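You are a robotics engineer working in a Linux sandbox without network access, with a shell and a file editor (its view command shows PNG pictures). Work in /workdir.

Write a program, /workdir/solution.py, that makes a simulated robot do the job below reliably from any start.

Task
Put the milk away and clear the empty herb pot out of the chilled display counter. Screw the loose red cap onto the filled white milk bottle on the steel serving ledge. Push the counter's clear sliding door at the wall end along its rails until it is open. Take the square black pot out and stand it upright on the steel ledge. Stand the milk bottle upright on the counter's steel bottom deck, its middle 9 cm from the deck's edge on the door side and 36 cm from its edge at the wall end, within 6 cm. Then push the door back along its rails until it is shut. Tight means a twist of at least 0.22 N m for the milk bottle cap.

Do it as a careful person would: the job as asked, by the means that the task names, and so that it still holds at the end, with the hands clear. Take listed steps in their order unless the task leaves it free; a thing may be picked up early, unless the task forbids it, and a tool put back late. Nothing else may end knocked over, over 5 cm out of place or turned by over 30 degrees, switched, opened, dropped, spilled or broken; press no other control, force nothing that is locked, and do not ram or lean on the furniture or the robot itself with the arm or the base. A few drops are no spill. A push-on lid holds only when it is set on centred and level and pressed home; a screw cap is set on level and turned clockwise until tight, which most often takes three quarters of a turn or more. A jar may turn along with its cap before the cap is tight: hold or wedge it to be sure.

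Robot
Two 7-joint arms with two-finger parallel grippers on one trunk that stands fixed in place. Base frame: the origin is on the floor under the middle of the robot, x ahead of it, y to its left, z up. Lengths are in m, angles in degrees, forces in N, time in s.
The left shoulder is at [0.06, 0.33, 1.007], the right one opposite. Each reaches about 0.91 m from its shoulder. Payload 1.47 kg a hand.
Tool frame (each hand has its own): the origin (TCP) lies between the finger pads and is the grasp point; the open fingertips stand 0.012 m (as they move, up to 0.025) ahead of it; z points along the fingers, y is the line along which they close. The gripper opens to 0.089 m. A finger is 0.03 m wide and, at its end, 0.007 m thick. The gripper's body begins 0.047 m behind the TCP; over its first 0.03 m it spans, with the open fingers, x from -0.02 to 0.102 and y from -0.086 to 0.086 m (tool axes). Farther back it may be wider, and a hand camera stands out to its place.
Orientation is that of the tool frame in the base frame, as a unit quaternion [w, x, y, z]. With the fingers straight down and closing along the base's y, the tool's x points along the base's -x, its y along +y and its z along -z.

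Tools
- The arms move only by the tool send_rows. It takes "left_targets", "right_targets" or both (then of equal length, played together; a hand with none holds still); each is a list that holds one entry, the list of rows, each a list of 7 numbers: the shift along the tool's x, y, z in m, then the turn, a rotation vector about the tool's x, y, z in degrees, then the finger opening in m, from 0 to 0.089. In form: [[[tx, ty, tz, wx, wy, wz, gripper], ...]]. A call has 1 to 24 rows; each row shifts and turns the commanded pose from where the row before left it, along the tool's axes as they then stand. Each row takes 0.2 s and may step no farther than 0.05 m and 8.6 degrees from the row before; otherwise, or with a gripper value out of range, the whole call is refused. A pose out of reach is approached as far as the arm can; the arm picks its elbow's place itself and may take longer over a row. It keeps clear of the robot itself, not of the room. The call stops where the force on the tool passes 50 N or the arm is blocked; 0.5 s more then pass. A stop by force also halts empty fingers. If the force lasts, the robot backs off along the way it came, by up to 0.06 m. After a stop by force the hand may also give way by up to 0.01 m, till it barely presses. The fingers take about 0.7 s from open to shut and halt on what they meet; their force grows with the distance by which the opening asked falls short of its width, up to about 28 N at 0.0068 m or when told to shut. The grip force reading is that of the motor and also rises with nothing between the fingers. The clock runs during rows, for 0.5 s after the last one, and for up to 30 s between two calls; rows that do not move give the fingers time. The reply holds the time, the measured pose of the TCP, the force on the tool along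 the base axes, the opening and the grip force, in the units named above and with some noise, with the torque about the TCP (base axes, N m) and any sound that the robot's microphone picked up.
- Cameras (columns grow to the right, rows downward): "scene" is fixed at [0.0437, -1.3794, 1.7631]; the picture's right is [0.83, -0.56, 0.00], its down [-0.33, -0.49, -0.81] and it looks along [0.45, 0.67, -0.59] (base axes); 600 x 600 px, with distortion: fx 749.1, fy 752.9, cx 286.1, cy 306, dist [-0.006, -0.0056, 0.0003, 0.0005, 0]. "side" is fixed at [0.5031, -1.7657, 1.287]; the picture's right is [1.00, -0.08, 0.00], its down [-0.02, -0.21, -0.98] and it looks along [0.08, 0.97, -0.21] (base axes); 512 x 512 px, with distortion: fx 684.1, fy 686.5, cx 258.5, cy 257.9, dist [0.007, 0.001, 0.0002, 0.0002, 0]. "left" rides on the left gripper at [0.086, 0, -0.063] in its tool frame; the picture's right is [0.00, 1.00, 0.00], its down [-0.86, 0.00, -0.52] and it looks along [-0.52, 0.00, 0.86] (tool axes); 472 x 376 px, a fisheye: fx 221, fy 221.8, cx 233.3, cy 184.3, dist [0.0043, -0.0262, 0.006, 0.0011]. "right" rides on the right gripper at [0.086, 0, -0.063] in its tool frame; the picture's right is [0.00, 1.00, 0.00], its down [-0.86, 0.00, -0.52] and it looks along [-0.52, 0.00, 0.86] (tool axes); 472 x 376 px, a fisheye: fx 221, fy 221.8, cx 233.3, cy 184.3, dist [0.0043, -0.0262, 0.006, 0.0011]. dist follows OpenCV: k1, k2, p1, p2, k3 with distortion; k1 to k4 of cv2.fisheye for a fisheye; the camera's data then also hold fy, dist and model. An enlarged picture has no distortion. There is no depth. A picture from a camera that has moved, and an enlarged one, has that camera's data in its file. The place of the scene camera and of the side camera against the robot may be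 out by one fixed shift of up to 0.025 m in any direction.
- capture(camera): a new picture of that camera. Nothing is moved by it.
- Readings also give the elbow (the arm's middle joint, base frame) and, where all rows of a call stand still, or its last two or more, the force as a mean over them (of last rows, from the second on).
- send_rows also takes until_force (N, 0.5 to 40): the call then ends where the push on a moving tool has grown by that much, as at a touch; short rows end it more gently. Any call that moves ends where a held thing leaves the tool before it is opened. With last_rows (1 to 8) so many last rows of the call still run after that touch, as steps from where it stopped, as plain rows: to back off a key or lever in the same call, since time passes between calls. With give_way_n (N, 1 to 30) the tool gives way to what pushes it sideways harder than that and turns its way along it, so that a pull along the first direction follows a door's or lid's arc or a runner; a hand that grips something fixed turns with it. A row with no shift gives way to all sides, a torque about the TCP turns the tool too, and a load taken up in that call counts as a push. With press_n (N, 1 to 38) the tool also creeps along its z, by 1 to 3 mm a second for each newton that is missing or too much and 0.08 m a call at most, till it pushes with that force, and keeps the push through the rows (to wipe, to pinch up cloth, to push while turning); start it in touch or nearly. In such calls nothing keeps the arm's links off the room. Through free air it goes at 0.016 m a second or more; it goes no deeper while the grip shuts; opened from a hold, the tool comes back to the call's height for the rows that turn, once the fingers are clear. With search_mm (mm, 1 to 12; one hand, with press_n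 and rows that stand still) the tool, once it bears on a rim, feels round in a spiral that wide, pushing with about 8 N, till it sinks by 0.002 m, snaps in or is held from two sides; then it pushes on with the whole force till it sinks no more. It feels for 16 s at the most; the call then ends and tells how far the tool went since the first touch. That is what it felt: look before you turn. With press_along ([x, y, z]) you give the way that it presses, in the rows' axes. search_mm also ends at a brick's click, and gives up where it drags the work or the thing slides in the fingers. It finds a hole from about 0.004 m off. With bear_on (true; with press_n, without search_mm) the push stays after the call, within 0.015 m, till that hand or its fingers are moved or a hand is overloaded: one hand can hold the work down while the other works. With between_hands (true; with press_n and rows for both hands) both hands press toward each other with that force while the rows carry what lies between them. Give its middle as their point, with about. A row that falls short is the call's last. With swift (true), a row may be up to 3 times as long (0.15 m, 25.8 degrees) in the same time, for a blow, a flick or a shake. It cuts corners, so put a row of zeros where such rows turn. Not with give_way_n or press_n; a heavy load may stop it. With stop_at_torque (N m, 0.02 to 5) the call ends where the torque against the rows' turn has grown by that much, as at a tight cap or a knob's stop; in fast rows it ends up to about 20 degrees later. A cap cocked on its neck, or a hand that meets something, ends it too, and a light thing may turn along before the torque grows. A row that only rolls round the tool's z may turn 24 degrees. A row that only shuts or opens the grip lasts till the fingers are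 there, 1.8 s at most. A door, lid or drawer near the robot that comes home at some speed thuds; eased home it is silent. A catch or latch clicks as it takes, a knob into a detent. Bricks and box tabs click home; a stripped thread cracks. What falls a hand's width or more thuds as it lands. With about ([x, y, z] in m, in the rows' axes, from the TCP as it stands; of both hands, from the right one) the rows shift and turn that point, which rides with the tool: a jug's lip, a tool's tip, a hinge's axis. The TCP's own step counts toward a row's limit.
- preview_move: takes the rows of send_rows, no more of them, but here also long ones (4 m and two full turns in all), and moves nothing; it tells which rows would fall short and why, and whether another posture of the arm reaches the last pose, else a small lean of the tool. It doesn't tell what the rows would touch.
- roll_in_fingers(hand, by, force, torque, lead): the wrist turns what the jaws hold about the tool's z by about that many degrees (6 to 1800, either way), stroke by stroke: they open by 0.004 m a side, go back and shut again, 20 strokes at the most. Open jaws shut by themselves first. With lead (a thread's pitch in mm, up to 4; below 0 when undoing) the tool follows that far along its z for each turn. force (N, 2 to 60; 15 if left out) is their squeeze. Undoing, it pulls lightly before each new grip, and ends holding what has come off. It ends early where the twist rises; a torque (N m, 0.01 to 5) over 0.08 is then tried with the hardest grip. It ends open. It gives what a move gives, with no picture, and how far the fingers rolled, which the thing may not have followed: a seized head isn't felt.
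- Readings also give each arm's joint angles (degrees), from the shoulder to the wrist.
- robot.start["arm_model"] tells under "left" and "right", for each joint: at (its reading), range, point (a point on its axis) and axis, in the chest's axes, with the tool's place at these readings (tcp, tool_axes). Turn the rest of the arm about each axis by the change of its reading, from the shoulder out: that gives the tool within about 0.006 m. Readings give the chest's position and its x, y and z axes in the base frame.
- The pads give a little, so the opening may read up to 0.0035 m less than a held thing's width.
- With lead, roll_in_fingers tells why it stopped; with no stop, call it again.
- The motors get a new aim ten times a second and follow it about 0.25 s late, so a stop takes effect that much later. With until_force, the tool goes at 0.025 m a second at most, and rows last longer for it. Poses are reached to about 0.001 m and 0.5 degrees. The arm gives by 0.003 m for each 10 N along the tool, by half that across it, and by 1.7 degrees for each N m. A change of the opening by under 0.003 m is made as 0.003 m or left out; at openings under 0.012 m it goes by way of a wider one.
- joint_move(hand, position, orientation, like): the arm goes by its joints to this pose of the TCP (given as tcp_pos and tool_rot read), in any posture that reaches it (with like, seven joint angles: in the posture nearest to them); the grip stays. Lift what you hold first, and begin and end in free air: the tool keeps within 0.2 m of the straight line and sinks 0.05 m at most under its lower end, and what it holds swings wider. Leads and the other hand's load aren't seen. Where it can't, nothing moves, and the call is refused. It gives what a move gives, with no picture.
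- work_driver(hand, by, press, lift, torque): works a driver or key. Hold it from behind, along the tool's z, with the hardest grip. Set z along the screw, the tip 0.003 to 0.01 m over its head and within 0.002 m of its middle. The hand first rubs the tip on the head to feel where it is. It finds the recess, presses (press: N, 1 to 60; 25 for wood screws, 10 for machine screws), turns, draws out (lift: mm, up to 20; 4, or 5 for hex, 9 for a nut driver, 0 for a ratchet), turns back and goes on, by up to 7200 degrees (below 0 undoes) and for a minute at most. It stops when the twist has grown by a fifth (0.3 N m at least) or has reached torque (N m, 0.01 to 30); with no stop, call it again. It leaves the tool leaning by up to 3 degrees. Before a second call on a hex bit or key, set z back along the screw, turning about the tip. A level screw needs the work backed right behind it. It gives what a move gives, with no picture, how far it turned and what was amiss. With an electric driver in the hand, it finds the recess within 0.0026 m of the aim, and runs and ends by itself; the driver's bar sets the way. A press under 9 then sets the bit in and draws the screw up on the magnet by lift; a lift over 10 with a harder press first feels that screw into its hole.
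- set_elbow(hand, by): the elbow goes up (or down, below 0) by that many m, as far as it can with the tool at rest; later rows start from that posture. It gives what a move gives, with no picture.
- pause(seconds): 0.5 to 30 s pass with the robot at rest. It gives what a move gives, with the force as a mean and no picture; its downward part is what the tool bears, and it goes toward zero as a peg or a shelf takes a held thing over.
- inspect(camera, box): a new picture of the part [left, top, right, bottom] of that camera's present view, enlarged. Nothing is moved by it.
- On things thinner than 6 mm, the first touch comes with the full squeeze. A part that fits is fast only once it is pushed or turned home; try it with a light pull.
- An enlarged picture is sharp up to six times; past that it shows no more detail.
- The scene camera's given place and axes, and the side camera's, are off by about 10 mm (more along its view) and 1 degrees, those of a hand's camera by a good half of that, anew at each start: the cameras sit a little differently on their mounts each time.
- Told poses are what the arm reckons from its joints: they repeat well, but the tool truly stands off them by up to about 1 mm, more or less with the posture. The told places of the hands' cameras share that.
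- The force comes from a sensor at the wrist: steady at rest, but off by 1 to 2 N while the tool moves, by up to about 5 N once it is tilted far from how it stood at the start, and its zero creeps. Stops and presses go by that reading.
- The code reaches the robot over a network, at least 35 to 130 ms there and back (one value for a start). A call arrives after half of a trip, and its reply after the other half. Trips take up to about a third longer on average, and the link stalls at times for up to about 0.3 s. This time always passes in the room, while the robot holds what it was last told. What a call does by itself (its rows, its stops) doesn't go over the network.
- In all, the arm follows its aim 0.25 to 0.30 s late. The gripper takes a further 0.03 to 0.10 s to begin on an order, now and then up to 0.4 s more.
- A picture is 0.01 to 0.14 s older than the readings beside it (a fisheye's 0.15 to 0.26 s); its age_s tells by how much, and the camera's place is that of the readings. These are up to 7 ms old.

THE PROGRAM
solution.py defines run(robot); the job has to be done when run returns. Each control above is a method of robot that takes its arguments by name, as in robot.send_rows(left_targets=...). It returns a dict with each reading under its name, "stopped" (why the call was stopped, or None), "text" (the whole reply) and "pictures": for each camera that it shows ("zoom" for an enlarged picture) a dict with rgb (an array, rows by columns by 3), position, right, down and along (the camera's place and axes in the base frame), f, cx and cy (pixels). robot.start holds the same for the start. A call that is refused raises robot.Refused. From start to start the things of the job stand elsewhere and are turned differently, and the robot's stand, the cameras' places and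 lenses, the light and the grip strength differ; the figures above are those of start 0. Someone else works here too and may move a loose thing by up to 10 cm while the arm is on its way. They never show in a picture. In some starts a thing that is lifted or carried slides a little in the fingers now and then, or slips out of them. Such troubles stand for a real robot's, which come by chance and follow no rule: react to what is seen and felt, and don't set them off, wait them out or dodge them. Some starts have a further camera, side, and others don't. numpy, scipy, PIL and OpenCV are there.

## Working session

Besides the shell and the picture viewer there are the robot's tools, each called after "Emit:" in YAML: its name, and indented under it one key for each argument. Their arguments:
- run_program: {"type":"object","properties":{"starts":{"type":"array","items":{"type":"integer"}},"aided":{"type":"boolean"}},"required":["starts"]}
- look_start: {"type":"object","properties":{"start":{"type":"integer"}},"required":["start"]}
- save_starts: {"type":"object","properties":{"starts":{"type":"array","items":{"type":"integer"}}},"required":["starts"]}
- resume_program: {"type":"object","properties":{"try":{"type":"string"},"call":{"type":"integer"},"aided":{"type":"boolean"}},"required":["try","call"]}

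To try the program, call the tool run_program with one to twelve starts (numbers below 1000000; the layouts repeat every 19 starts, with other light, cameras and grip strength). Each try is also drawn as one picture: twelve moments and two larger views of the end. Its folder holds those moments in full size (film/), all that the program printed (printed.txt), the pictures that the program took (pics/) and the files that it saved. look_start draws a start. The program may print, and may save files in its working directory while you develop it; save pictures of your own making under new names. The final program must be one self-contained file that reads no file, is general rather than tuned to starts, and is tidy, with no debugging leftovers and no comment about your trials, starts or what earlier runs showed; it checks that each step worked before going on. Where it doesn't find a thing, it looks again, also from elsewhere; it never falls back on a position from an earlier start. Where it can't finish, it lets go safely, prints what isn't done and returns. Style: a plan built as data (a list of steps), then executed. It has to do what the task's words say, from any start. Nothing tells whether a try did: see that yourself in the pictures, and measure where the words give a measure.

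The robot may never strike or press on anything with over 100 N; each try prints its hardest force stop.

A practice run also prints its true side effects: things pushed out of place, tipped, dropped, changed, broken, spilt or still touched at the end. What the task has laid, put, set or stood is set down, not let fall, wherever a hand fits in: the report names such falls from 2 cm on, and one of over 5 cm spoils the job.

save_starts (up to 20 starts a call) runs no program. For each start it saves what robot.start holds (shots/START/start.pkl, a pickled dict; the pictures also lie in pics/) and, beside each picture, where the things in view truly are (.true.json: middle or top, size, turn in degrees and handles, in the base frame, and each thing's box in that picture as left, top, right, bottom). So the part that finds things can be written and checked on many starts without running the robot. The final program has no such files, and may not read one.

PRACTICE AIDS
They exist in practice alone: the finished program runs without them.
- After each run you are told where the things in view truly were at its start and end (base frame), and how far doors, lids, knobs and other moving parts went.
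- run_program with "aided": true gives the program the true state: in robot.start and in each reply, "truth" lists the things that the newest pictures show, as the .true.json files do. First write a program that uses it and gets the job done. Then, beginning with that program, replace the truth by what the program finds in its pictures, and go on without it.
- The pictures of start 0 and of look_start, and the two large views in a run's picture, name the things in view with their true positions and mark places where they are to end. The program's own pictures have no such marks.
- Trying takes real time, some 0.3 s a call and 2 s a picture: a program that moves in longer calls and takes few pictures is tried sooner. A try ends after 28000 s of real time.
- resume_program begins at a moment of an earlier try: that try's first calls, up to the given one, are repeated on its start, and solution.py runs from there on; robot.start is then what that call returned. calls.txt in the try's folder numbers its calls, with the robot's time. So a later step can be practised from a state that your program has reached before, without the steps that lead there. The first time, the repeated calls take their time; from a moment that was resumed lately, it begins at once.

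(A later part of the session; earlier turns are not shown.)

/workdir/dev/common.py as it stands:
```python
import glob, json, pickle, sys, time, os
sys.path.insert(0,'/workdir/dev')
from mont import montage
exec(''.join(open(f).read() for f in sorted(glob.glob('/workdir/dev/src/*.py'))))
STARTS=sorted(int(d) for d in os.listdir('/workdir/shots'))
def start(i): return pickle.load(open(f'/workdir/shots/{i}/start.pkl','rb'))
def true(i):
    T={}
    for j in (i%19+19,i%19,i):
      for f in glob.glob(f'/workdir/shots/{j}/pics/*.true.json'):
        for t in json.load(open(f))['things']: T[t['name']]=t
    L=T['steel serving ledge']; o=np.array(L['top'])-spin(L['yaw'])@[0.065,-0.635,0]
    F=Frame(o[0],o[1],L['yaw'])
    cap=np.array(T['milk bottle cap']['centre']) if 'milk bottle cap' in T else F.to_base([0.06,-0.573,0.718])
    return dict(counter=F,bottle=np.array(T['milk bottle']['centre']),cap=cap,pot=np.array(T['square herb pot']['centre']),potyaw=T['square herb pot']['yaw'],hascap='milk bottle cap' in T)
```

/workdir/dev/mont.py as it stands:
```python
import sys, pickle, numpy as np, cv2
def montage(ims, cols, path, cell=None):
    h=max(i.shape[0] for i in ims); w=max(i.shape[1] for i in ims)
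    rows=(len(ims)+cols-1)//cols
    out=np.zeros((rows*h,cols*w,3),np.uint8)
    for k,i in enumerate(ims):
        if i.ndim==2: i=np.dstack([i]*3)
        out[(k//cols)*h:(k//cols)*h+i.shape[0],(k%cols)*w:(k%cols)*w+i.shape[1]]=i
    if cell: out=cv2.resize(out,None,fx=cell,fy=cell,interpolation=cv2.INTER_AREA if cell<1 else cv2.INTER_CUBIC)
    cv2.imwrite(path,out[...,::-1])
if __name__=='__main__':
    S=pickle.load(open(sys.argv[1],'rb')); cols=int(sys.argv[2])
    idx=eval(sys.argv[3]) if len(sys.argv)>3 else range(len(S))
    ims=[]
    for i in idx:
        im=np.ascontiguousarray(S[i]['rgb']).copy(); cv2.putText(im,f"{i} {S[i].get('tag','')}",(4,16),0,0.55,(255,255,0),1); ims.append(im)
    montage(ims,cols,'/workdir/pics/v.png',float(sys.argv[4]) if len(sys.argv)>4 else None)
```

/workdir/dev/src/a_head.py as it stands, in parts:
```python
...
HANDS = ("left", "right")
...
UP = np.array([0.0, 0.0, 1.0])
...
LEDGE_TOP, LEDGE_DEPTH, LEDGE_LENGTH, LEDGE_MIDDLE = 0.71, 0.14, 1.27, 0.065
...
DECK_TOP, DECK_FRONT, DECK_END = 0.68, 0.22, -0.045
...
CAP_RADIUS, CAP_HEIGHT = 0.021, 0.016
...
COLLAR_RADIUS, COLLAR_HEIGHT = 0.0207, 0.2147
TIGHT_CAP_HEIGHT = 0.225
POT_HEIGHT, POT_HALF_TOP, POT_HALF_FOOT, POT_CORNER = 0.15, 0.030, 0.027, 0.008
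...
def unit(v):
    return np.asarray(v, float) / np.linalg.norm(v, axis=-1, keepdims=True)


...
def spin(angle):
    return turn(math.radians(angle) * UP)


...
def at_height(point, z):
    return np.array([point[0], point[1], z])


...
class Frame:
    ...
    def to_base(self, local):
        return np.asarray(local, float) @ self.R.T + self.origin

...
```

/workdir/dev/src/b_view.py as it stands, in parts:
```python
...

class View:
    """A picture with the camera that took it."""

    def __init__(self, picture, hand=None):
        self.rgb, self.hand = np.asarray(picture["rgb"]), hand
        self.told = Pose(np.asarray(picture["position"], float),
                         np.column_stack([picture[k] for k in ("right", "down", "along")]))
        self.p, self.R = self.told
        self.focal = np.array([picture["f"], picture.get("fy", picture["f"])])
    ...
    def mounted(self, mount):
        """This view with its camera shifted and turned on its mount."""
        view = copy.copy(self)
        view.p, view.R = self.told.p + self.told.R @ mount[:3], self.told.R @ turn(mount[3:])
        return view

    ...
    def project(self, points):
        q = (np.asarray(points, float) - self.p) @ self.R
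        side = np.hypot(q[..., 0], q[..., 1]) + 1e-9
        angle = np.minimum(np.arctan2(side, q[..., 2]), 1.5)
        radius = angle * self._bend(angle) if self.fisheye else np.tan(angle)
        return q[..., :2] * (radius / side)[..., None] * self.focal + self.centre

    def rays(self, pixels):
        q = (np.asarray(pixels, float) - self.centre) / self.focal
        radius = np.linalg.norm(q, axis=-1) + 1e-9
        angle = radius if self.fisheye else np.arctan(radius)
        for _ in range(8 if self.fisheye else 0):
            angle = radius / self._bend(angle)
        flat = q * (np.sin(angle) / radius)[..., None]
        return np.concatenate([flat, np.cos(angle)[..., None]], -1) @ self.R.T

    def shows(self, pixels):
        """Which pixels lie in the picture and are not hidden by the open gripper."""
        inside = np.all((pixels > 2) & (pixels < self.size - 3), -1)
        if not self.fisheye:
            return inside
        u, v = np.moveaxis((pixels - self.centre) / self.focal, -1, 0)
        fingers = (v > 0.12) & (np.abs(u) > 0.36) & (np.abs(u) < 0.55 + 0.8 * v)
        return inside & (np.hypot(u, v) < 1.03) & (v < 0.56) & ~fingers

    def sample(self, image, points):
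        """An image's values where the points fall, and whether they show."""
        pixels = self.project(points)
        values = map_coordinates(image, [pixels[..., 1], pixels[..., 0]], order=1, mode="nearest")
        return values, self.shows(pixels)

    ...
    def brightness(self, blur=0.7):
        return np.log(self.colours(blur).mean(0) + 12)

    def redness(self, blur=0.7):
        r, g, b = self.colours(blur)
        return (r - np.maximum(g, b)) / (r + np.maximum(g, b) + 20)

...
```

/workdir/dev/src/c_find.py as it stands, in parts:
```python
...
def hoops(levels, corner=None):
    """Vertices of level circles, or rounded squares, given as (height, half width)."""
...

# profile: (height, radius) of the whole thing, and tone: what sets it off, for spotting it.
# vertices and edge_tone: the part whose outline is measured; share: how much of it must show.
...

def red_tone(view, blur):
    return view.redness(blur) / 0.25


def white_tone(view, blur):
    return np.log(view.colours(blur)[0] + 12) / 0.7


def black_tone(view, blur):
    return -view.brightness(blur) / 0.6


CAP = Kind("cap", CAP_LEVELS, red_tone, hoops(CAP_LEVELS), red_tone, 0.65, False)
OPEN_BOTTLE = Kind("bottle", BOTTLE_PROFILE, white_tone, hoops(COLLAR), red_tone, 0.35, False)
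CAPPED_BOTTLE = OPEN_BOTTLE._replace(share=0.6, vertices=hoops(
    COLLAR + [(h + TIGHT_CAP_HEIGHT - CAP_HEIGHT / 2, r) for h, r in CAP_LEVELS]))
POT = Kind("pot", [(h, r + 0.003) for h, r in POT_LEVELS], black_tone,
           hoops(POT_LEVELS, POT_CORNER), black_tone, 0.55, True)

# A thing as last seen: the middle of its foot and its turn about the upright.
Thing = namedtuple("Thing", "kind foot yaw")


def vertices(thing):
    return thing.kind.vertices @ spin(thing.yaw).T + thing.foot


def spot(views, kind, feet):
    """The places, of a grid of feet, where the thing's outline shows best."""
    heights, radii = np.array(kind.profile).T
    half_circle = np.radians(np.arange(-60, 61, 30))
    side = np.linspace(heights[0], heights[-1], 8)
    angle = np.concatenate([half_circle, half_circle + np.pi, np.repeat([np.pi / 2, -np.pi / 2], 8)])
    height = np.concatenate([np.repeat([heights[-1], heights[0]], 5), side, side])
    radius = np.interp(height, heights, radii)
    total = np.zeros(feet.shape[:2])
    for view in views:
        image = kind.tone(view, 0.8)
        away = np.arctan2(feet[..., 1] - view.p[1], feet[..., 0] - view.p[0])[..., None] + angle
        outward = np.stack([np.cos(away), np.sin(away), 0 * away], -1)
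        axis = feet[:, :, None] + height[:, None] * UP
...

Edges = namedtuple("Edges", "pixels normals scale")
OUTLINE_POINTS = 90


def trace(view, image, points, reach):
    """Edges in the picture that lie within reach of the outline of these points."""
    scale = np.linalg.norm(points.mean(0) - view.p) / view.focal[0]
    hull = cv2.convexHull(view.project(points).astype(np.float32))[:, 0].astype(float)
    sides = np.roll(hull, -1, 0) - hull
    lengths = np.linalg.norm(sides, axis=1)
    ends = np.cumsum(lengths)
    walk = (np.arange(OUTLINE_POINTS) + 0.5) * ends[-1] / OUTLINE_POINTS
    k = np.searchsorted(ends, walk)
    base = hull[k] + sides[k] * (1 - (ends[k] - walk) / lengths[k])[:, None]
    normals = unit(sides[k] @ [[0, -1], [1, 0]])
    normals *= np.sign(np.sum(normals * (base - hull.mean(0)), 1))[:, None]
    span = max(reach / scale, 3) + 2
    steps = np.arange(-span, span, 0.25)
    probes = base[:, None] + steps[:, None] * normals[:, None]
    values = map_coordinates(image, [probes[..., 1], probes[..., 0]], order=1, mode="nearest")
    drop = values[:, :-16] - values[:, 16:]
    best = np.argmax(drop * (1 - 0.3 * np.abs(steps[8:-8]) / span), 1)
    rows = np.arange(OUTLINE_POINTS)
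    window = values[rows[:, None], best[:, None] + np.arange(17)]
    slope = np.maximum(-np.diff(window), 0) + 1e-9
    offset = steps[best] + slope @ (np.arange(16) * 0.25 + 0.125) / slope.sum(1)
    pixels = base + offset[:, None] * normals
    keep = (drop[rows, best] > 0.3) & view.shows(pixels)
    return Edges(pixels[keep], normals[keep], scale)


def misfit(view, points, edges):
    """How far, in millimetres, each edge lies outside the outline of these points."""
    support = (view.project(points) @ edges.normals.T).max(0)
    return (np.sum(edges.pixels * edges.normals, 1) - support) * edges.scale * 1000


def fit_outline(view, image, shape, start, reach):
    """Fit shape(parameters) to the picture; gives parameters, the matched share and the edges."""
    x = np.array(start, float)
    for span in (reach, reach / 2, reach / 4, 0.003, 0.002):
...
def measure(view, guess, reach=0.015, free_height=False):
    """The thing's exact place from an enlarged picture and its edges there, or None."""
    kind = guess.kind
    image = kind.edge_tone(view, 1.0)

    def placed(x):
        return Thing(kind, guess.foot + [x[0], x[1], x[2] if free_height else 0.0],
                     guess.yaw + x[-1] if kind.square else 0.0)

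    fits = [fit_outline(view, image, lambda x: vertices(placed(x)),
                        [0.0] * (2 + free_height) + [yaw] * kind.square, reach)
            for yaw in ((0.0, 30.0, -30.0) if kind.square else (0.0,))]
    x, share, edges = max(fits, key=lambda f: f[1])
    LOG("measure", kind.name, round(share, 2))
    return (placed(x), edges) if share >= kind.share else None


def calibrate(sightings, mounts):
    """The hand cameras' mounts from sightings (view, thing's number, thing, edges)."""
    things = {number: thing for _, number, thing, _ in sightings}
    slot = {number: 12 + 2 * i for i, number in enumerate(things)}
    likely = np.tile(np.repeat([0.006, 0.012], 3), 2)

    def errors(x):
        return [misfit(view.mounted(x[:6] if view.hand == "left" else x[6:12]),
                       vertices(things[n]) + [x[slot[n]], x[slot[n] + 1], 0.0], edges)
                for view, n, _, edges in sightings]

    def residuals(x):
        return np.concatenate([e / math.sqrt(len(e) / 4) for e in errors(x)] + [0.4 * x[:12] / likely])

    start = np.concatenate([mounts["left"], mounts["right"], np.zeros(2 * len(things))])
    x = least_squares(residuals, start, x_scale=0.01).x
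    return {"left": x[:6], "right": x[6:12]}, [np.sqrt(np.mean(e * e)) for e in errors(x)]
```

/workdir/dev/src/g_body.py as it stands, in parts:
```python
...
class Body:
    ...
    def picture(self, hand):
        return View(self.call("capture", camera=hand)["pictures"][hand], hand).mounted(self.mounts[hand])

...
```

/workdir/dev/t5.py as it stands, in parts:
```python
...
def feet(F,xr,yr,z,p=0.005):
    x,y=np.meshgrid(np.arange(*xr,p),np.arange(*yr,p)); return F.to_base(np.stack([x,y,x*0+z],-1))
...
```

View /workdir/pics/v.png

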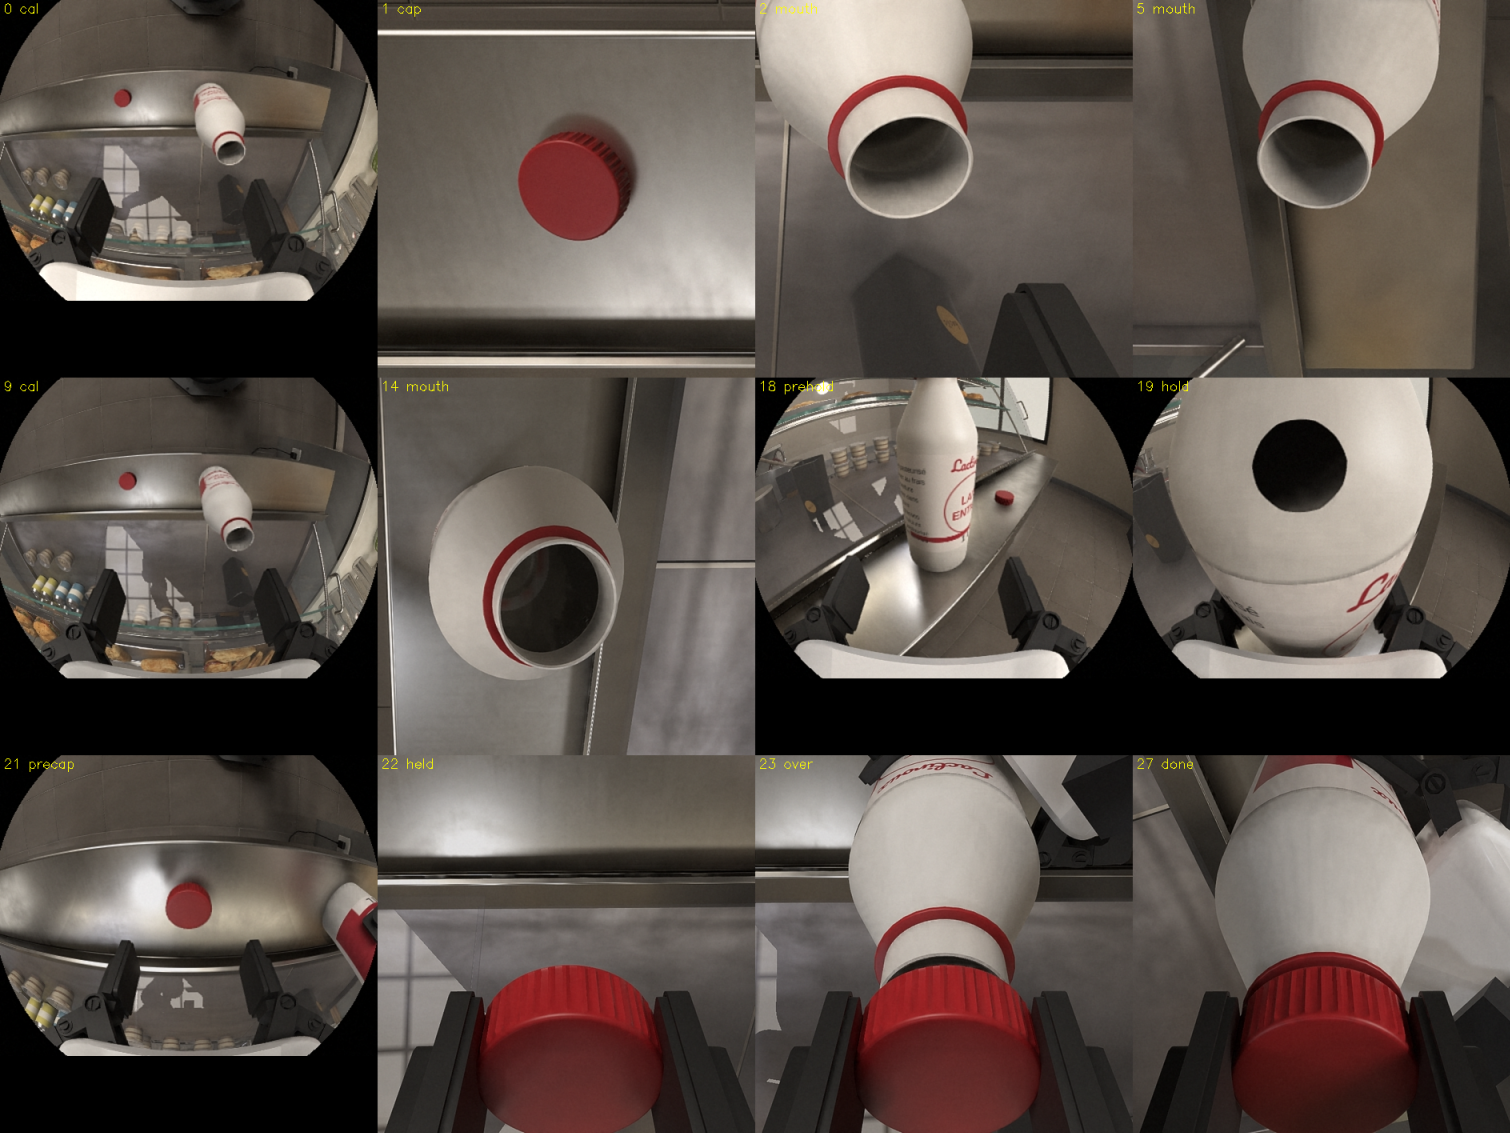

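```bash
cd /workdir && python - <<'E'
p='/workdir/dev/src/c_find.py'; s=open(p).read()
a=s.index('# profile: (height, radius)'); b=s.index('Edges = namedtuple')
s=s[:a]+'''def red_tone(view, blur):
    return view.redness(blur) / 0.25


def white_tone(view, blur):
    return view.brightness(blur) / 0.6


def black_tone(view, blur):
    return -white_tone(view, blur)


# A mark says that a tone is stronger at one (radius, height) of a thing than at another,
# at these angles round its axis; 0 is the side away from the camera.
Mark = namedtuple("Mark", "tone angles stronger weaker")
NEAR, FAR, SIDES = (120, 150, 180, 210, 240), (-60, -30, 0, 30, 60), (-90, 90)

# marks: what the thing is spotted by. vertices: the part whose outline is measured, in that tone;
# share: how much of this outline has to show.
Kind = namedtuple("Kind", "name marks vertices tone share square", defaults=(False,))

COLLAR = [(COLLAR_HEIGHT - 0.001, COLLAR_RADIUS), (COLLAR_HEIGHT + 0.001, COLLAR_RADIUS)]
CAP_LEVELS = [(0.001, CAP_RADIUS), (CAP_HEIGHT - 0.001, CAP_RADIUS), (CAP_HEIGHT, CAP_RADIUS - 0.001)]
SCREWED_CAP_LEVELS = [(height + TIGHT_CAP_FOOT, radius) for height, radius in CAP_LEVELS]

CAP = Kind("cap", [Mark(red_tone, NEAR, (0.016, 0.008), (0.030, 0.0)),
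                   Mark(red_tone, FAR, (0.014, 0.016), (0.030, 0.016)),
                   Mark(red_tone, SIDES, (0.016, 0.012), (0.028, 0.012))],
           hoops(CAP_LEVELS), red_tone, 0.65)
OPEN_BOTTLE = Kind("bottle", [Mark(red_tone, NEAR, (0.020, 0.215), (0.024, 0.205)),
                              Mark(red_tone, NEAR, (0.020, 0.215), (0.016, 0.228)),
                              Mark(white_tone, NEAR, (0.029, 0.185), (0.004, 0.230))],
                   hoops(COLLAR), red_tone, 0.35)
CAPPED_BOTTLE = Kind("bottle", [Mark(red_tone, NEAR, (0.018, 0.224), (0.026, 0.2)),
                                Mark(red_tone, FAR, (0.014, 0.229), (0.028, 0.24)),
                                Mark(red_tone, SIDES, (0.016, 0.226), (0.028, 0.226)),
                                Mark(white_tone, NEAR, (0.029, 0.185), (0.016, 0.226))],
                     hoops(COLLAR + SCREWED_CAP_LEVELS), red_tone, 0.6)
POT = Kind("pot", [Mark(black_tone, (-90,), (0.022, height), (0.044, height)) for height in (0.03, 0.12)]
           + [Mark(black_tone, (90,), (0.022, height), (0.044, height)) for height in (0.03, 0.12)]
           + [Mark(black_tone, (160, 180, 200), (0.02, 0.005), (0.046, 0.0)),
              Mark(black_tone, (-20, 0, 20), (0.018, 0.145), (0.046, 0.155))],
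           hoops([(0.0, POT_HALF_FOOT), (POT_HEIGHT, POT_HALF_TOP)], POT_CORNER), black_tone, 0.55, True)

# A thing as last seen: the middle of its foot and its turn about the upright.
Thing = namedtuple("Thing", "kind foot yaw")


def vertices(thing):
    return thing.kind.vertices @ spin(thing.yaw).T + thing.foot


def spot(view, kind, feet):
    """The places, of a grid of feet, where the marks of the thing show best."""
    images = {tone: tone(view, 0.7) for tone in {mark.tone for mark in kind.marks}}
    away = np.arctan2(feet[..., 1] - view.p[1], feet[..., 0] - view.p[0])
    contrasts = []
    for mark in kind.marks:
        angle = away[..., None] + np.radians(mark.angles)
        outward = np.stack([np.cos(angle), np.sin(angle), 0 * angle], -1)
        (strong, seen), (weak, also) = (view.sample(images[mark.tone], feet[:, :, None] + r * outward + h * UP)
                                        for r, h in (mark.stronger, mark.weaker))
        contrasts.append((np.tanh(strong - weak) * (seen & also)).mean(-1))
    score = cv2.GaussianBlur(np.min(contrasts, 0) + 0.5 * np.mean(contrasts, 0), (0, 0), 0.7)
    peaks = np.argwhere((score == maximum_filter(score, 15)) & (score > 0.15))
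    LOG("spot", kind.name, np.round(sorted((score[i, j] for i, j in peaks), reverse=True)[:4], 2))
    return [Thing(kind, feet[i, j], 0.0) for i, j in sorted(peaks, key=lambda k: -score[k[0], k[1]])[:3]]


'''+s[b:]
open(p,'w').write(s)
p='/workdir/dev/src/a_head.py'; s=open(p).read()
s=s.replace("TIGHT_CAP_HEIGHT = 0.225","TIGHT_CAP_FOOT = 0.217")
open(p,'w').write(s)
E
cat > dev/t10.py <<'E'
from common import *
import common
def grid(F,xs,ys,z,step=0.0025):
    x,y=np.meshgrid(np.arange(*xs,step),np.arange(*ys,step))
    return F.to_base(np.stack([x,y,0*x+z],-1))
for i in STARTS:
    T=true(i); s=start(i); F=T['counter']; line=f'{i}: '
    t=time.time()
    for h in HANDS:
        v=View(s['pictures'][h],h)
        for k,key in ((CAP,'cap'),(OPEN_BOTTLE,'bottle')):
            c=spot(v,k,grid(F,(-0.02,0.16),(-1.27,0),LEDGE_TOP))
            d=[round(1000*np.linalg.norm((x.foot-T[key])[:2])) for x in c]
            vis=v.shows(v.project(vertices(Thing(k,at_height(T[key],LEDGE_TOP),0)))).mean()
            line+=f' {h[0]} {key} vis {vis:.1f} {str(d):16s}'
    print(line,f'{time.time()-t:.1f}')
S=pickle.load(open('/workdir/runs/004_start0/shots.pkl','rb')); T=true(0); F=T['counter']
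common.VERBOSE=True
for j in (0,2,5,6,8,10,12,14):
    v=View(S[j]); c=spot(v,POT,grid(F,(0.2,0.5),(-0.6,-0.03),DECK_TOP))
    print(j,[round(1000*np.linalg.norm((x.foot-T['pot'])[:2])) for x in c])
    c=spot(v,CAPPED_BOTTLE,grid(F,(-0.02,0.16),(-1.27,0),LEDGE_TOP))
    print(j,'b',[round(1000*np.linalg.norm((x.foot-T['bottle'])[:2])) for x in c])
for j in (7,9,11,13,15):
    m=np.array([6.6e-3,3.5e-3,2.3e-3,*np.radians([-.69,-.19,-.14])]) if S[j]['cam']=='left' else np.array([-1.2e-3,-2.4e-3,3.1e-3,*np.radians([.31,-.44,.25])])
    v=View(S[j]).mounted(m); r=measure(v,Thing(POT,at_height(T['pot'],DECK_TOP)+[0.008,-0.006,0],0))
    print(j, r and (np.round((r[0].foot-T['pot'])[:2]*1000,1), round((r[0].yaw-T['potyaw']+45)%90-45,1)))
E
cd dev && python t10.py
```

```text
0:  l cap vis 1.0 [15]             l bottle vis 1.0 [11, 394, 112]   r cap vis 1.0 [4, 201, 233]    r bottle vis 0.0 [113, 194, 69]   1.8
1:  l cap vis 1.0 [10]             l bottle vis 0.0 []               r cap vis 1.0 [3, 124, 129]    r bottle vis 1.0 [2, 37, 38]      1.4
2:  l cap vis 1.0 [8]              l bottle vis 0.4 [401, 34, 408]   r cap vis 1.0 [0, 166]         r bottle vis 0.0 [106, 101, 255]  1.5
3:  l cap vis 1.0 [8]              l bottle vis 0.6 [4, 66, 64]      r cap vis 1.0 [4]              r bottle vis 0.5 [6, 173, 361]    1.5
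4:  l cap vis 1.0 [176, 6]         l bottle vis 0.0 [108, 148, 176]  r cap vis 1.0 [7, 224]         r bottle vis 0.0 [222, 63, 252]   1.5
5:  l cap vis 1.0 [13, 213, 150]   l bottle vis 0.0 [103, 136]       r cap vis 1.0 [2]              r bottle vis 0.4 [37, 327, 186]   1.4
6:  l cap vis 1.0 [7]              l bottle vis 0.0 [55, 77, 169]    r cap vis 1.0 [7]              r bottle vis 1.0 [9, 95, 132]     1.4
7:  l cap vis 1.0 [15]             l bottle vis 0.0 [179, 253, 100]  r cap vis 1.0 [15, 131]        r bottle vis 1.0 [12, 116, 42]    1.4
8:  l cap vis 1.0 [9, 169]         l bottle vis 0.3 [103, 160, 163]  r cap vis 1.0 [3]              r bottle vis 1.0 [5, 36, 40]      1.4
9:  l cap vis 1.0 [3, 204]         l bottle vis 1.0 [8, 36, 78]      r cap vis 1.0 [239, 8]         r bottle vis 0.0 [160, 343, 343]  1.4
10:  l cap vis 1.0 [93, 17]         l bottle vis 0.0 [253, 240, 146]  r cap vis 1.0 [14, 142]        r bottle vis 1.0 [13, 27, 14]     1.4
11:  l cap vis 1.0 [11]             l bottle vis 0.3 [41, 109, 152]   r cap vis 1.0 [10, 175]        r bottle vis 0.0 [127, 262, 186]  1.4
12:  l cap vis 1.0 [7, 543]         l bottle vis 0.3 [89, 171, 45]    r cap vis 1.0 [0]              r bottle vis 1.0 [2, 39, 103]     1.6
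13:  l cap vis 0.9 [64]             l bottle vis 0.1 [360, 449]       r cap vis 1.0 [8, 124]         r bottle vis 0.4 [125, 87, 110]   1.5
14:  l cap vis 1.0 [13, 562]        l bottle vis 0.0 [152, 137, 113]  r cap vis 1.0 [12]             r bottle vis 1.0 [15, 178, 69]    1.4
15:  l cap vis 1.0 [4, 122]         l bottle vis 0.0 [128, 115, 217]  r cap vis 1.0 [3]              r bottle vis 1.0 [9, 41, 35]      1.4
16:  l cap vis 1.0 [7, 185, 213]    l bottle vis 0.3 [147, 173, 214]  r cap vis 1.0 [188, 20]        r bottle vis 1.0 [19, 36, 251]    1.3
17:  l cap vis 1.0 [14]             l bottle vis 0.0 [109]            r cap vis 1.0 [3, 99]          r bottle vis 0.0 [40]             1.4
18:  l cap vis 1.0 [15]             l bottle vis 0.0 [147, 167, 207]  r cap vis 1.0 [7, 95]          r bottle vis 1.0 [5, 44, 25]      1.5
19:  l cap vis 1.0 [13]             l bottle vis 0.6 [11, 138, 69]    r cap vis 1.0 [5, 194]         r bottle vis 0.5 [118, 34, 182]   1.5
20:  l cap vis 1.0 [11]             l bottle vis 0.0 [401, 219, 253]  r cap vis 1.0 [12, 124, 124]   r bottle vis 1.0 [16, 45, 201]    1.5
21:  l cap vis 1.0 [0]              l bottle vis 0.0 [103, 133, 169]  r cap vis 1.0 [7, 158]         r bottle vis 1.0 [5, 41, 166]     1.4
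22:  l cap vis 1.0 [6]              l bottle vis 0.3 [71, 166, 101]   r cap vis 1.0 [9]              r bottle vis 0.0 [108, 70, 122]   1.5
23:  l cap vis 1.0 [11, 174]        l bottle vis 0.2 [40, 106, 81]    r cap vis 1.0 [11, 216]        r bottle vis 1.0 [10, 106, 82]    1.6
24:  l cap vis 1.0 [7, 559]         l bottle vis 0.0 [290, 176, 186]  r cap vis 1.0 [8, 183, 301]    r bottle vis 0.0 [145, 277, 368]  1.5
25:  l cap vis 1.0 [10]             l bottle vis 1.0 [7, 57]          r cap vis 1.0 [9]              r bottle vis 1.0 [5, 87, 118]     1.5
26:  l cap vis 1.0 [10, 122]        l bottle vis 0.0 [183, 328, 207]  r cap vis 1.0 [6, 139]         r bottle vis 1.0 [12, 41, 120]    1.4
27:  l cap vis 1.0 [13, 169, 550]   l bottle vis 0.0 [128, 157]       r cap vis 1.0 [15]             r bottle vis 1.0 [10, 137, 32]    1.5
28:  l cap vis 1.0 [211, 4, 551]    l bottle vis 1.0 [5, 55, 31]      r cap vis 1.0 [243, 5]         r bottle vis 0.0 [216, 175, 101]  1.5
29:  l cap vis 1.0 [97, 3]          l bottle vis 0.6 [257, 106, 32]   r cap vis 1.0 [5, 125]         r bottle vis 1.0 [1, 34, 163]     1.4
30:  l cap vis 1.0 [6]              l bottle vis 0.5 [43, 396, 9]     r cap vis 1.0 [6, 155]         r bottle vis 0.1 [42, 244, 104]   1.4
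31:  l cap vis 1.0 [7]              l bottle vis 0.3 [128, 268, 237]  r cap vis 1.0 [4]              r bottle vis 1.0 [3, 36, 116]     1.5
32:  l cap vis 1.0 [71]             l bottle vis 0.6 [104]            r cap vis 1.0 [6, 108]         r bottle vis 0.0 [126, 96, 131]   1.5
33:  l cap vis 1.0 [7]              l bottle vis 0.0 [115, 187, 109]  r cap vis 1.0 [7, 105]         r bottle vis 1.0 [8, 28, 40]      1.4
34:  l cap vis 1.0 [13, 146, 545]   l bottle vis 0.0 [121, 189, 54]   r cap vis 1.0 [5]              r bottle vis 1.0 [8, 39, 31]      1.3
35:  l cap vis 1.0 [8]              l bottle vis 0.0 [57, 106, 153]   r cap vis 1.0 [5, 208]         r bottle vis 0.2 [37, 150, 240]   1.6
36:  l cap vis 1.0 [8]              l bottle vis 0.0 [223, 145, 250]  r cap vis 1.0 [7, 98, 142]     r bottle vis 0.2 [42, 93, 79]     2.0
37:  l cap vis 1.0 [3]              l bottle vis 0.0 [175, 246, 333]  r cap vis 1.0 [3]              r bottle vis 1.0 [5, 35, 121]     1.4
51:  l cap vis 1.0 [64, 69]         l bottle vis 0.4 [136, 335, 34]   r cap vis 1.0 [13, 117]        r bottle vis 1.0 [18, 28, 68]     1.4
spot pot [0.68 0.34 0.22 0.21]
0 [6, 180, 185]
spot bottle []
0 b []
spot pot [0.55 0.23 0.22 0.22]
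2 [6, 201, 208]
spot bottle []
2 b []
spot pot [1.09 0.41 0.36 0.32]
5 [8, 318, 309]
spot bottle []
5 b []
spot pot [1.06 0.43 0.41 0.2 ]
6 [15, 57, 41]
spot bottle [1.28]
6 b [3]
spot pot [1.21 0.5  0.23 0.22]
8 [24, 59, 136]
spot bottle []
8 b []
spot pot [1.   0.91 0.64]
10 [26, 14, 69]
spot bottle []
10 b []
spot pot [1.39 0.84 0.29 0.27]
12 [13, 114, 66]
spot bottle []
12 b []
spot pot [0.23 0.22 0.2  0.2 ]
14 [64, 131, 8]
spot bottle []
14 b []Traceback (most recent call last):
  File "/workdir/dev/t10.py", line 26, in <module>
    v=View(S[j]).mounted(m); r=measure(v,Thing(POT,at_height(T['pot'],DECK_TOP)+[0.008,-0.006,0],0))
                               ~~~~~~~^^^^^^^^^^^^^^^^^^^^^^^^^^^^^^^^^^^^^^^^^^^^^^^^^^^^^^^^^^^^^^
  File "<string>", line 394, in measure
AttributeError: 'Kind' object has no attribute 'edge_tone'
```

```bash
cd /workdir && sed -i 's/kind.edge_tone(view, 1.0)/kind.tone(view, 1.0)/' dev/src/c_find.py && cat > dev/t11.py <<'E'
from common import *
import common
S=pickle.load(open('/workdir/runs/004_start0/shots.pkl','rb')); T=true(0); F=T['counter']
ims=[]
for j in (7,9,11,13,15,1):
    m=np.array([6.6e-3,3.5e-3,2.3e-3,*np.radians([-.69,-.19,-.14])]) if S[j]['cam']=='left' else np.array([-1.2e-3,-2.4e-3,3.1e-3,*np.radians([.31,-.44,.25])])
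    v=View(S[j]).mounted(m)
    common.VERBOSE=True
    for off in ([0.008,-0.006,0],[-0.025,0.0,0],[0.02,0.01,0]):
        t=time.time()
        r=measure(v,Thing(POT,at_height(T['pot'],DECK_TOP)+off,0),0.02)
        print(j, r and (np.round((r[0].foot-T['pot'])[:2]*1000,1), round((r[0].yaw-T['potyaw']+45)%90-45,1)),round(time.time()-t,1))
    im=v.rgb.copy()
    if r:
        for p in r[1].pixels: cv2.circle(im,tuple(int(a) for a in p),1,(0,255,0),-1)
    ims.append(im)
montage(ims,3,'/workdir/pics/v.png')
E
cd dev && python t11.py
```

```text
measure pot 0.99
7 (array([0.3, 1.3]), np.float64(-2.0)) 0.3
measure pot 0.98
7 (array([0.4, 1.3]), np.float64(-0.5)) 0.1
measure pot 0.99
7 (array([0.3, 1.3]), np.float64(-2.0)) 0.1
measure pot 0.94
9 (array([-0.9,  1. ]), np.float64(3.3)) 0.1
measure pot 0.94
9 (array([-0.7,  0.9]), np.float64(3.0)) 0.1
measure pot 0.94
9 (array([-0.8,  1. ]), np.float64(3.2)) 0.1
measure pot 0.61
11 (array([-0.9,  4.4]), np.float64(19.2)) 0.2
measure pot 0.61
11 (array([-1. ,  4.4]), np.float64(19.2)) 0.2
measure pot 0.62
11 (array([-0.7,  4.6]), np.float64(19.2)) 0.2
measure pot 0.98
13 (array([0.3, 0.9]), np.float64(-5.7)) 0.1
measure pot 0.98
13 (array([0.3, 0.9]), np.float64(-5.6)) 0.1
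measure pot 0.98
13 (array([0.3, 0.9]), np.float64(-5.6)) 0.1
measure pot 0.68
15 (array([-1.7,  1.3]), np.float64(-19.9)) 0.1
measure pot 0.68
15 (array([-1.8,  1.3]), np.float64(-19.0)) 0.2
measure pot 0.62
15 (array([5.5, 9.2]), np.float64(34.5)) 0.1
measure pot 0.28
1 None 0.1
measure pot 0.22
1 None 0.1
measure pot 0.0
1 None 0.1
```

View /workdir/pics/v.png

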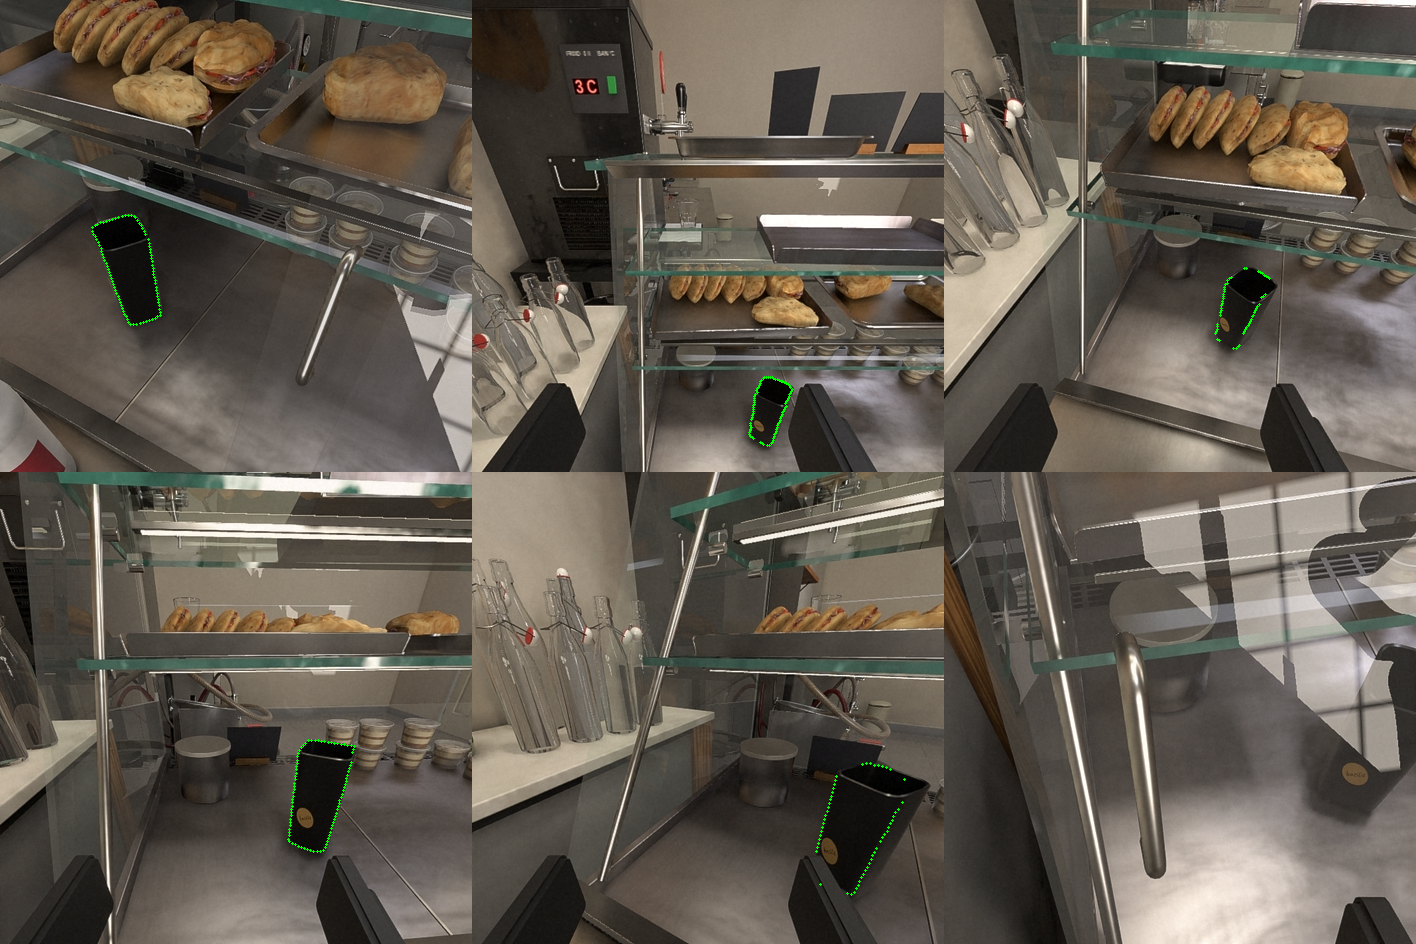

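```bash
cd /workdir && cat > dev/t12.py <<'E'
from common import *
S=pickle.load(open('/workdir/runs/004_start0/shots.pkl','rb'))
ims=[]
for j,(x,y) in ((11,(230,240)),(15,(300,260)),(13,(230,230))):
    im=S[j]['rgb'][y:y+170,x:x+170].astype(float)
    a=np.clip((im/255)**0.6*330,0,255).astype(np.uint8)
    ims.append(cv2.resize(a,None,fx=3,fy=3,interpolation=cv2.INTER_CUBIC))
montage(ims,3,'/workdir/pics/v.png')
print(S[15]['rgb'][360,395:450:2].T)
E
cd dev && python t12.py
```

```text
[[14 13 15 16 16 13 16 19 18 24 28 31 32 33 35 36 38 40 46 83 81 82 57 97
  74 77 76 79]
 [11 11 13 13 15 12 13 15 15 21 25 28 29 31 32 33 33 33 42 75 74 74 49 85
  65 67 67 68]
 [10  9 13 12 14 11 13 14 15 19 22 24 27 28 31 30 31 32 36 68 64 66 40 76
  56 58 56 57]]
```

View /workdir/pics/v.png

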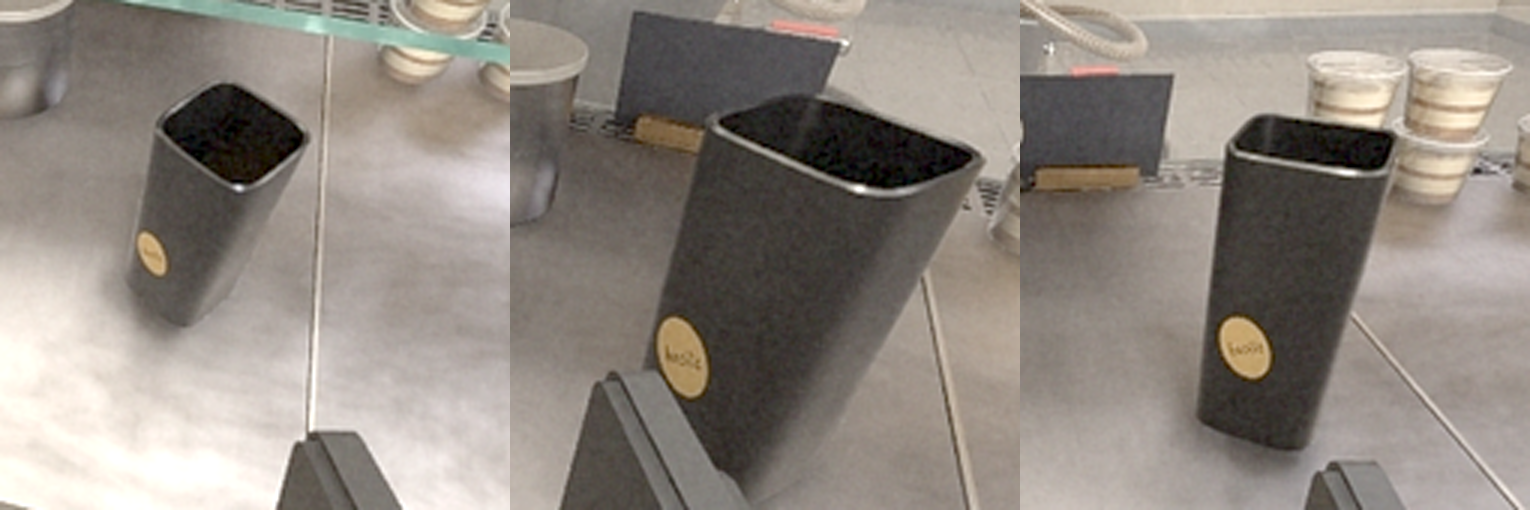

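```bash
cd /workdir && python - <<'E'
p='/workdir/dev/src/c_find.py'; s=open(p).read()
a=s.index('Edges = namedtuple'); b=s.index('def calibrate')
s=s[:a]+'''Edges = namedtuple("Edges", "pixels normals scale")
OUTLINE_POINTS = 90


def outline(view, points, count):
    """Places evenly spaced round the outline of the points, and the ways out of it in the picture."""
    pixels = view.project(points)
    hull = cv2.convexHull(pixels.astype(np.float32), returnPoints=False)[:, 0]
    following = np.roll(hull, -1)
    sides = pixels[following] - pixels[hull]
    lengths = np.linalg.norm(sides, axis=1)
    ends = np.cumsum(lengths)
    walk = (np.arange(count) + 0.5) * ends[-1] / count
    k = np.searchsorted(ends, walk)
    share = ((ends[k] - walk) / lengths[k])[:, None]
    normals = unit(sides[k] @ [[0, -1], [1, 0]])
    normals *= np.sign(np.sum(normals * (pixels[hull[k]] - pixels.mean(0)), 1))[:, None]
    return share * points[hull[k]] + (1 - share) * points[following[k]], normals


def trace(view, image, points, reach):
    """Edges in the picture that lie within reach of the outline of these points."""
    scale = view.scale(points.mean(0))
    places, normals = outline(view, points, OUTLINE_POINTS)
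    base, span = view.project(places), max(reach / scale, 3) + 2
    steps = np.arange(-span, span, 0.25)
    values = values_at(image, base[:, None] + steps[:, None] * normals[:, None])
    drop = values[:, :-16] - values[:, 16:]
    best = np.argmax(drop * (1 - 0.3 * np.abs(steps[8:-8]) / span), 1)
    rows = np.arange(OUTLINE_POINTS)
    slope = np.maximum(-np.diff(values[rows[:, None], best[:, None] + np.arange(17)]), 0) + 1e-9
    offset = steps[best] + slope @ (np.arange(16) * 0.25 + 0.125) / slope.sum(1)
    pixels = base + offset[:, None] * normals
    keep = (drop[rows, best] > 0.3) & view.shows(pixels)
    return Edges(pixels[keep], normals[keep], scale)


def misfit(view, points, edges):
    """How far, in millimetres, each edge lies outside the outline of these points."""
    support = (view.project(points) @ edges.normals.T).max(0)
    return (np.sum(edges.pixels * edges.normals, 1) - support) * edges.scale * 1000


def measure_red(view, guess, reach, free_height):
    """Fit a cap or collar to its red outline; gives the thing, its edges and the share that fits."""
    image, points = red_tone(view, 1.0), vertices(guess)
    free = np.eye(3)[:2 + free_height]
    x = np.zeros(len(free))
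    for span in (reach, reach / 2, reach / 4, 0.003, 0.002):
        edges = trace(view, image, points + x @ free, span)
        if len(edges.pixels) < 12:
            return guess, edges, 0.0
        x = least_squares(lambda y: misfit(view, points + y @ free, edges), x, loss="cauchy",
                          f_scale=span * 200, x_scale="jac", max_nfev=15).x
    good = np.abs(misfit(view, points + x @ free, edges)) < max(0.8, 1500 * edges.scale)
    return (guess._replace(foot=guess.foot + x @ free),
            Edges(edges.pixels[good], edges.normals[good], edges.scale), good.sum() / OUTLINE_POINTS)


def measure_pot(view, guess, reach):
    """Fit the pot to its dark outline and its dark opening; gives it and the share that fits."""
    def fit(shifts, yaw, gap, image):
        parts = [outline(view, shape @ spin(yaw).T + guess.foot, count)
                 for shape, count in ((POT.vertices, 60), (POT_OPENING, 36))]
        places, normals = (np.vstack(part) for part in zip(*parts))
        pixels = view.project(places + np.pad(shifts, ((0, 0), (0, 1)))[:, None])
        step = normals * max(1.0, gap / view.scale(guess.foot))
        contrast = np.tanh((values_at(image, pixels - step) - values_at(image, pixels + step)) / 0.4)
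        return (contrast * view.shows(pixels)).mean(1)

    steps = np.arange(-reach, reach + 0.001, 0.002)
    shifts, image = np.array(list(itertools.product(steps, steps))), black_tone(view, 1.5)
    scores = np.array([fit(shifts, yaw, 0.002, image) for yaw in range(0, 90, 6)])
    turns, best = np.unravel_index(scores.argmax(), scores.shape)
    start, image = np.array([*shifts[best] * 1000, turns * 6.0]), black_tone(view, 1.0)
    found = minimize(lambda x: -fit(x[None, :2] / 1000, x[2], 0.0012, image)[0], start, method="Nelder-Mead",
                     options={"initial_simplex": start + np.vstack([np.zeros(3), np.diag([1, 1, 3])]),
                              "xatol": 0.1, "fatol": 1e-3})
    return Thing(POT, guess.foot + [*found.x[:2] / 1000, 0.0], found.x[2]), -found.fun


'''+s[b:]
s=s.replace('''# marks: what the thing is spotted by. vertices: the part whose outline is measured, in that tone;
# share: how much of this outline has to show.
Kind = namedtuple("Kind", "name marks vertices tone share square", defaults=(False,))''','''# marks: what the thing is spotted by. vertices: the part whose outline is measured.
# share: how much of this outline has to show.
Kind = namedtuple("Kind", "name marks vertices share")''')
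s=s.replace("hoops(CAP_LEVELS), red_tone, 0.65)","hoops(CAP_LEVELS), 0.65)").replace("hoops(COLLAR), red_tone, 0.35)","hoops(COLLAR), 0.35)").replace("SCREWED_CAP_LEVELS), red_tone, 0.6)","SCREWED_CAP_LEVELS), 0.6)")
s=s.replace("POT_CORNER), black_tone, 0.55, True)","POT_CORNER), 0.55)\nPOT_OPENING = hoops([(POT_HEIGHT, POT_HALF_TOP - 0.0025)], POT_CORNER - 0.002)")
open(p,'w').write(s)
p='/workdir/dev/src/b_view.py'; s=open(p).read()
s=s.replace('''class View:''','''def values_at(image, pixels):
    return map_coordinates(image, [pixels[..., 1], pixels[..., 0]], order=1, mode="nearest")


class View:''')
s=s.replace('''        values = map_coordinates(image, [pixels[..., 1], pixels[..., 0]], order=1, mode="nearest")
        return values, self.shows(pixels)''','''        return values_at(image, pixels), self.shows(pixels)''')
a=s.index('    def rays('); b=s.index('    def shows(')
s=s[:a]+'''    def scale(self, point):
        """The size of a pixel at the point."""
        return np.linalg.norm(point - self.p) / self.focal[0]

'''+s[b:]
open(p,'w').write(s)
E
cat > dev/t11.py <<'E'
from common import *
import common
S=pickle.load(open('/workdir/runs/004_start0/shots.pkl','rb')); T=true(0); F=T['counter']
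ims=[]
for j in (7,9,11,13,15,1):
    m=np.array([6.6e-3,3.5e-3,2.3e-3,*np.radians([-.69,-.19,-.14])]) if S[j]['cam']=='left' else np.array([-1.2e-3,-2.4e-3,3.1e-3,*np.radians([.31,-.44,.25])])
    v=View(S[j]).mounted(m)
    for off in ([0.008,-0.006,0],[-0.025,0.0,0],[0.02,0.01,0],[0.0,0.07,0]):
        t=time.time()
        r=measure_pot(v,Thing(POT,at_height(T['pot'],DECK_TOP)+off,0),0.028)
        print(j, np.round((r[0].foot-T['pot'])[:2]*1000,1), round((r[0].yaw-T['potyaw']+45)%90-45,1),round(r[1],2),round(time.time()-t,1))
E
cd dev && python t11.py
```

```text
7 [0.8 1.9] 0.5 0.9 0.5
7 [0.6 1.5] 0.1 0.9 0.4
7 [0.8 2.1] 0.8 0.89 0.5
7 [27.2 40.7] -3.5 0.2 0.4
9 [-0.6  0.2] 0.8 0.92 0.5
9 [-0.7  0.3] 0.5 0.92 0.5
9 [-0.5  0.2] 0.6 0.92 0.5
9 [31.6 95.5] 30.3 0.26 0.5
11 [-0.9 -0.3] -2.4 0.8 0.5
11 [-0.9 -0.1] -3.8 0.8 0.5
11 [-0.9 -0.4] -2.2 0.8 0.5
11 [12.  84.9] 32.0 0.13 0.5
13 [0.4 0.4] -3.4 0.95 0.5
13 [0.6 0.3] -3.2 0.95 0.5
13 [0.2 0.6] -3.0 0.95 0.5
13 [ 3.3 98.8] 21.0 0.27 0.5
15 [-0.1  0. ] -8.8 0.66 0.5
15 [-1.2  0.2] -5.2 0.65 0.5
15 [-0.9  0.1] -6.3 0.65 0.5
15 [-27.4  94.2] -26.4 0.18 0.5
1 [ 4.8 -7.1] 17.0 0.24 0.5
1 [ 4.8 -6.9] 18.2 0.24 0.5
1 [ 5.1 -7.3] 17.8 0.24 0.5
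1 [-29.7  84.1] 11.7 0.15 0.5
```

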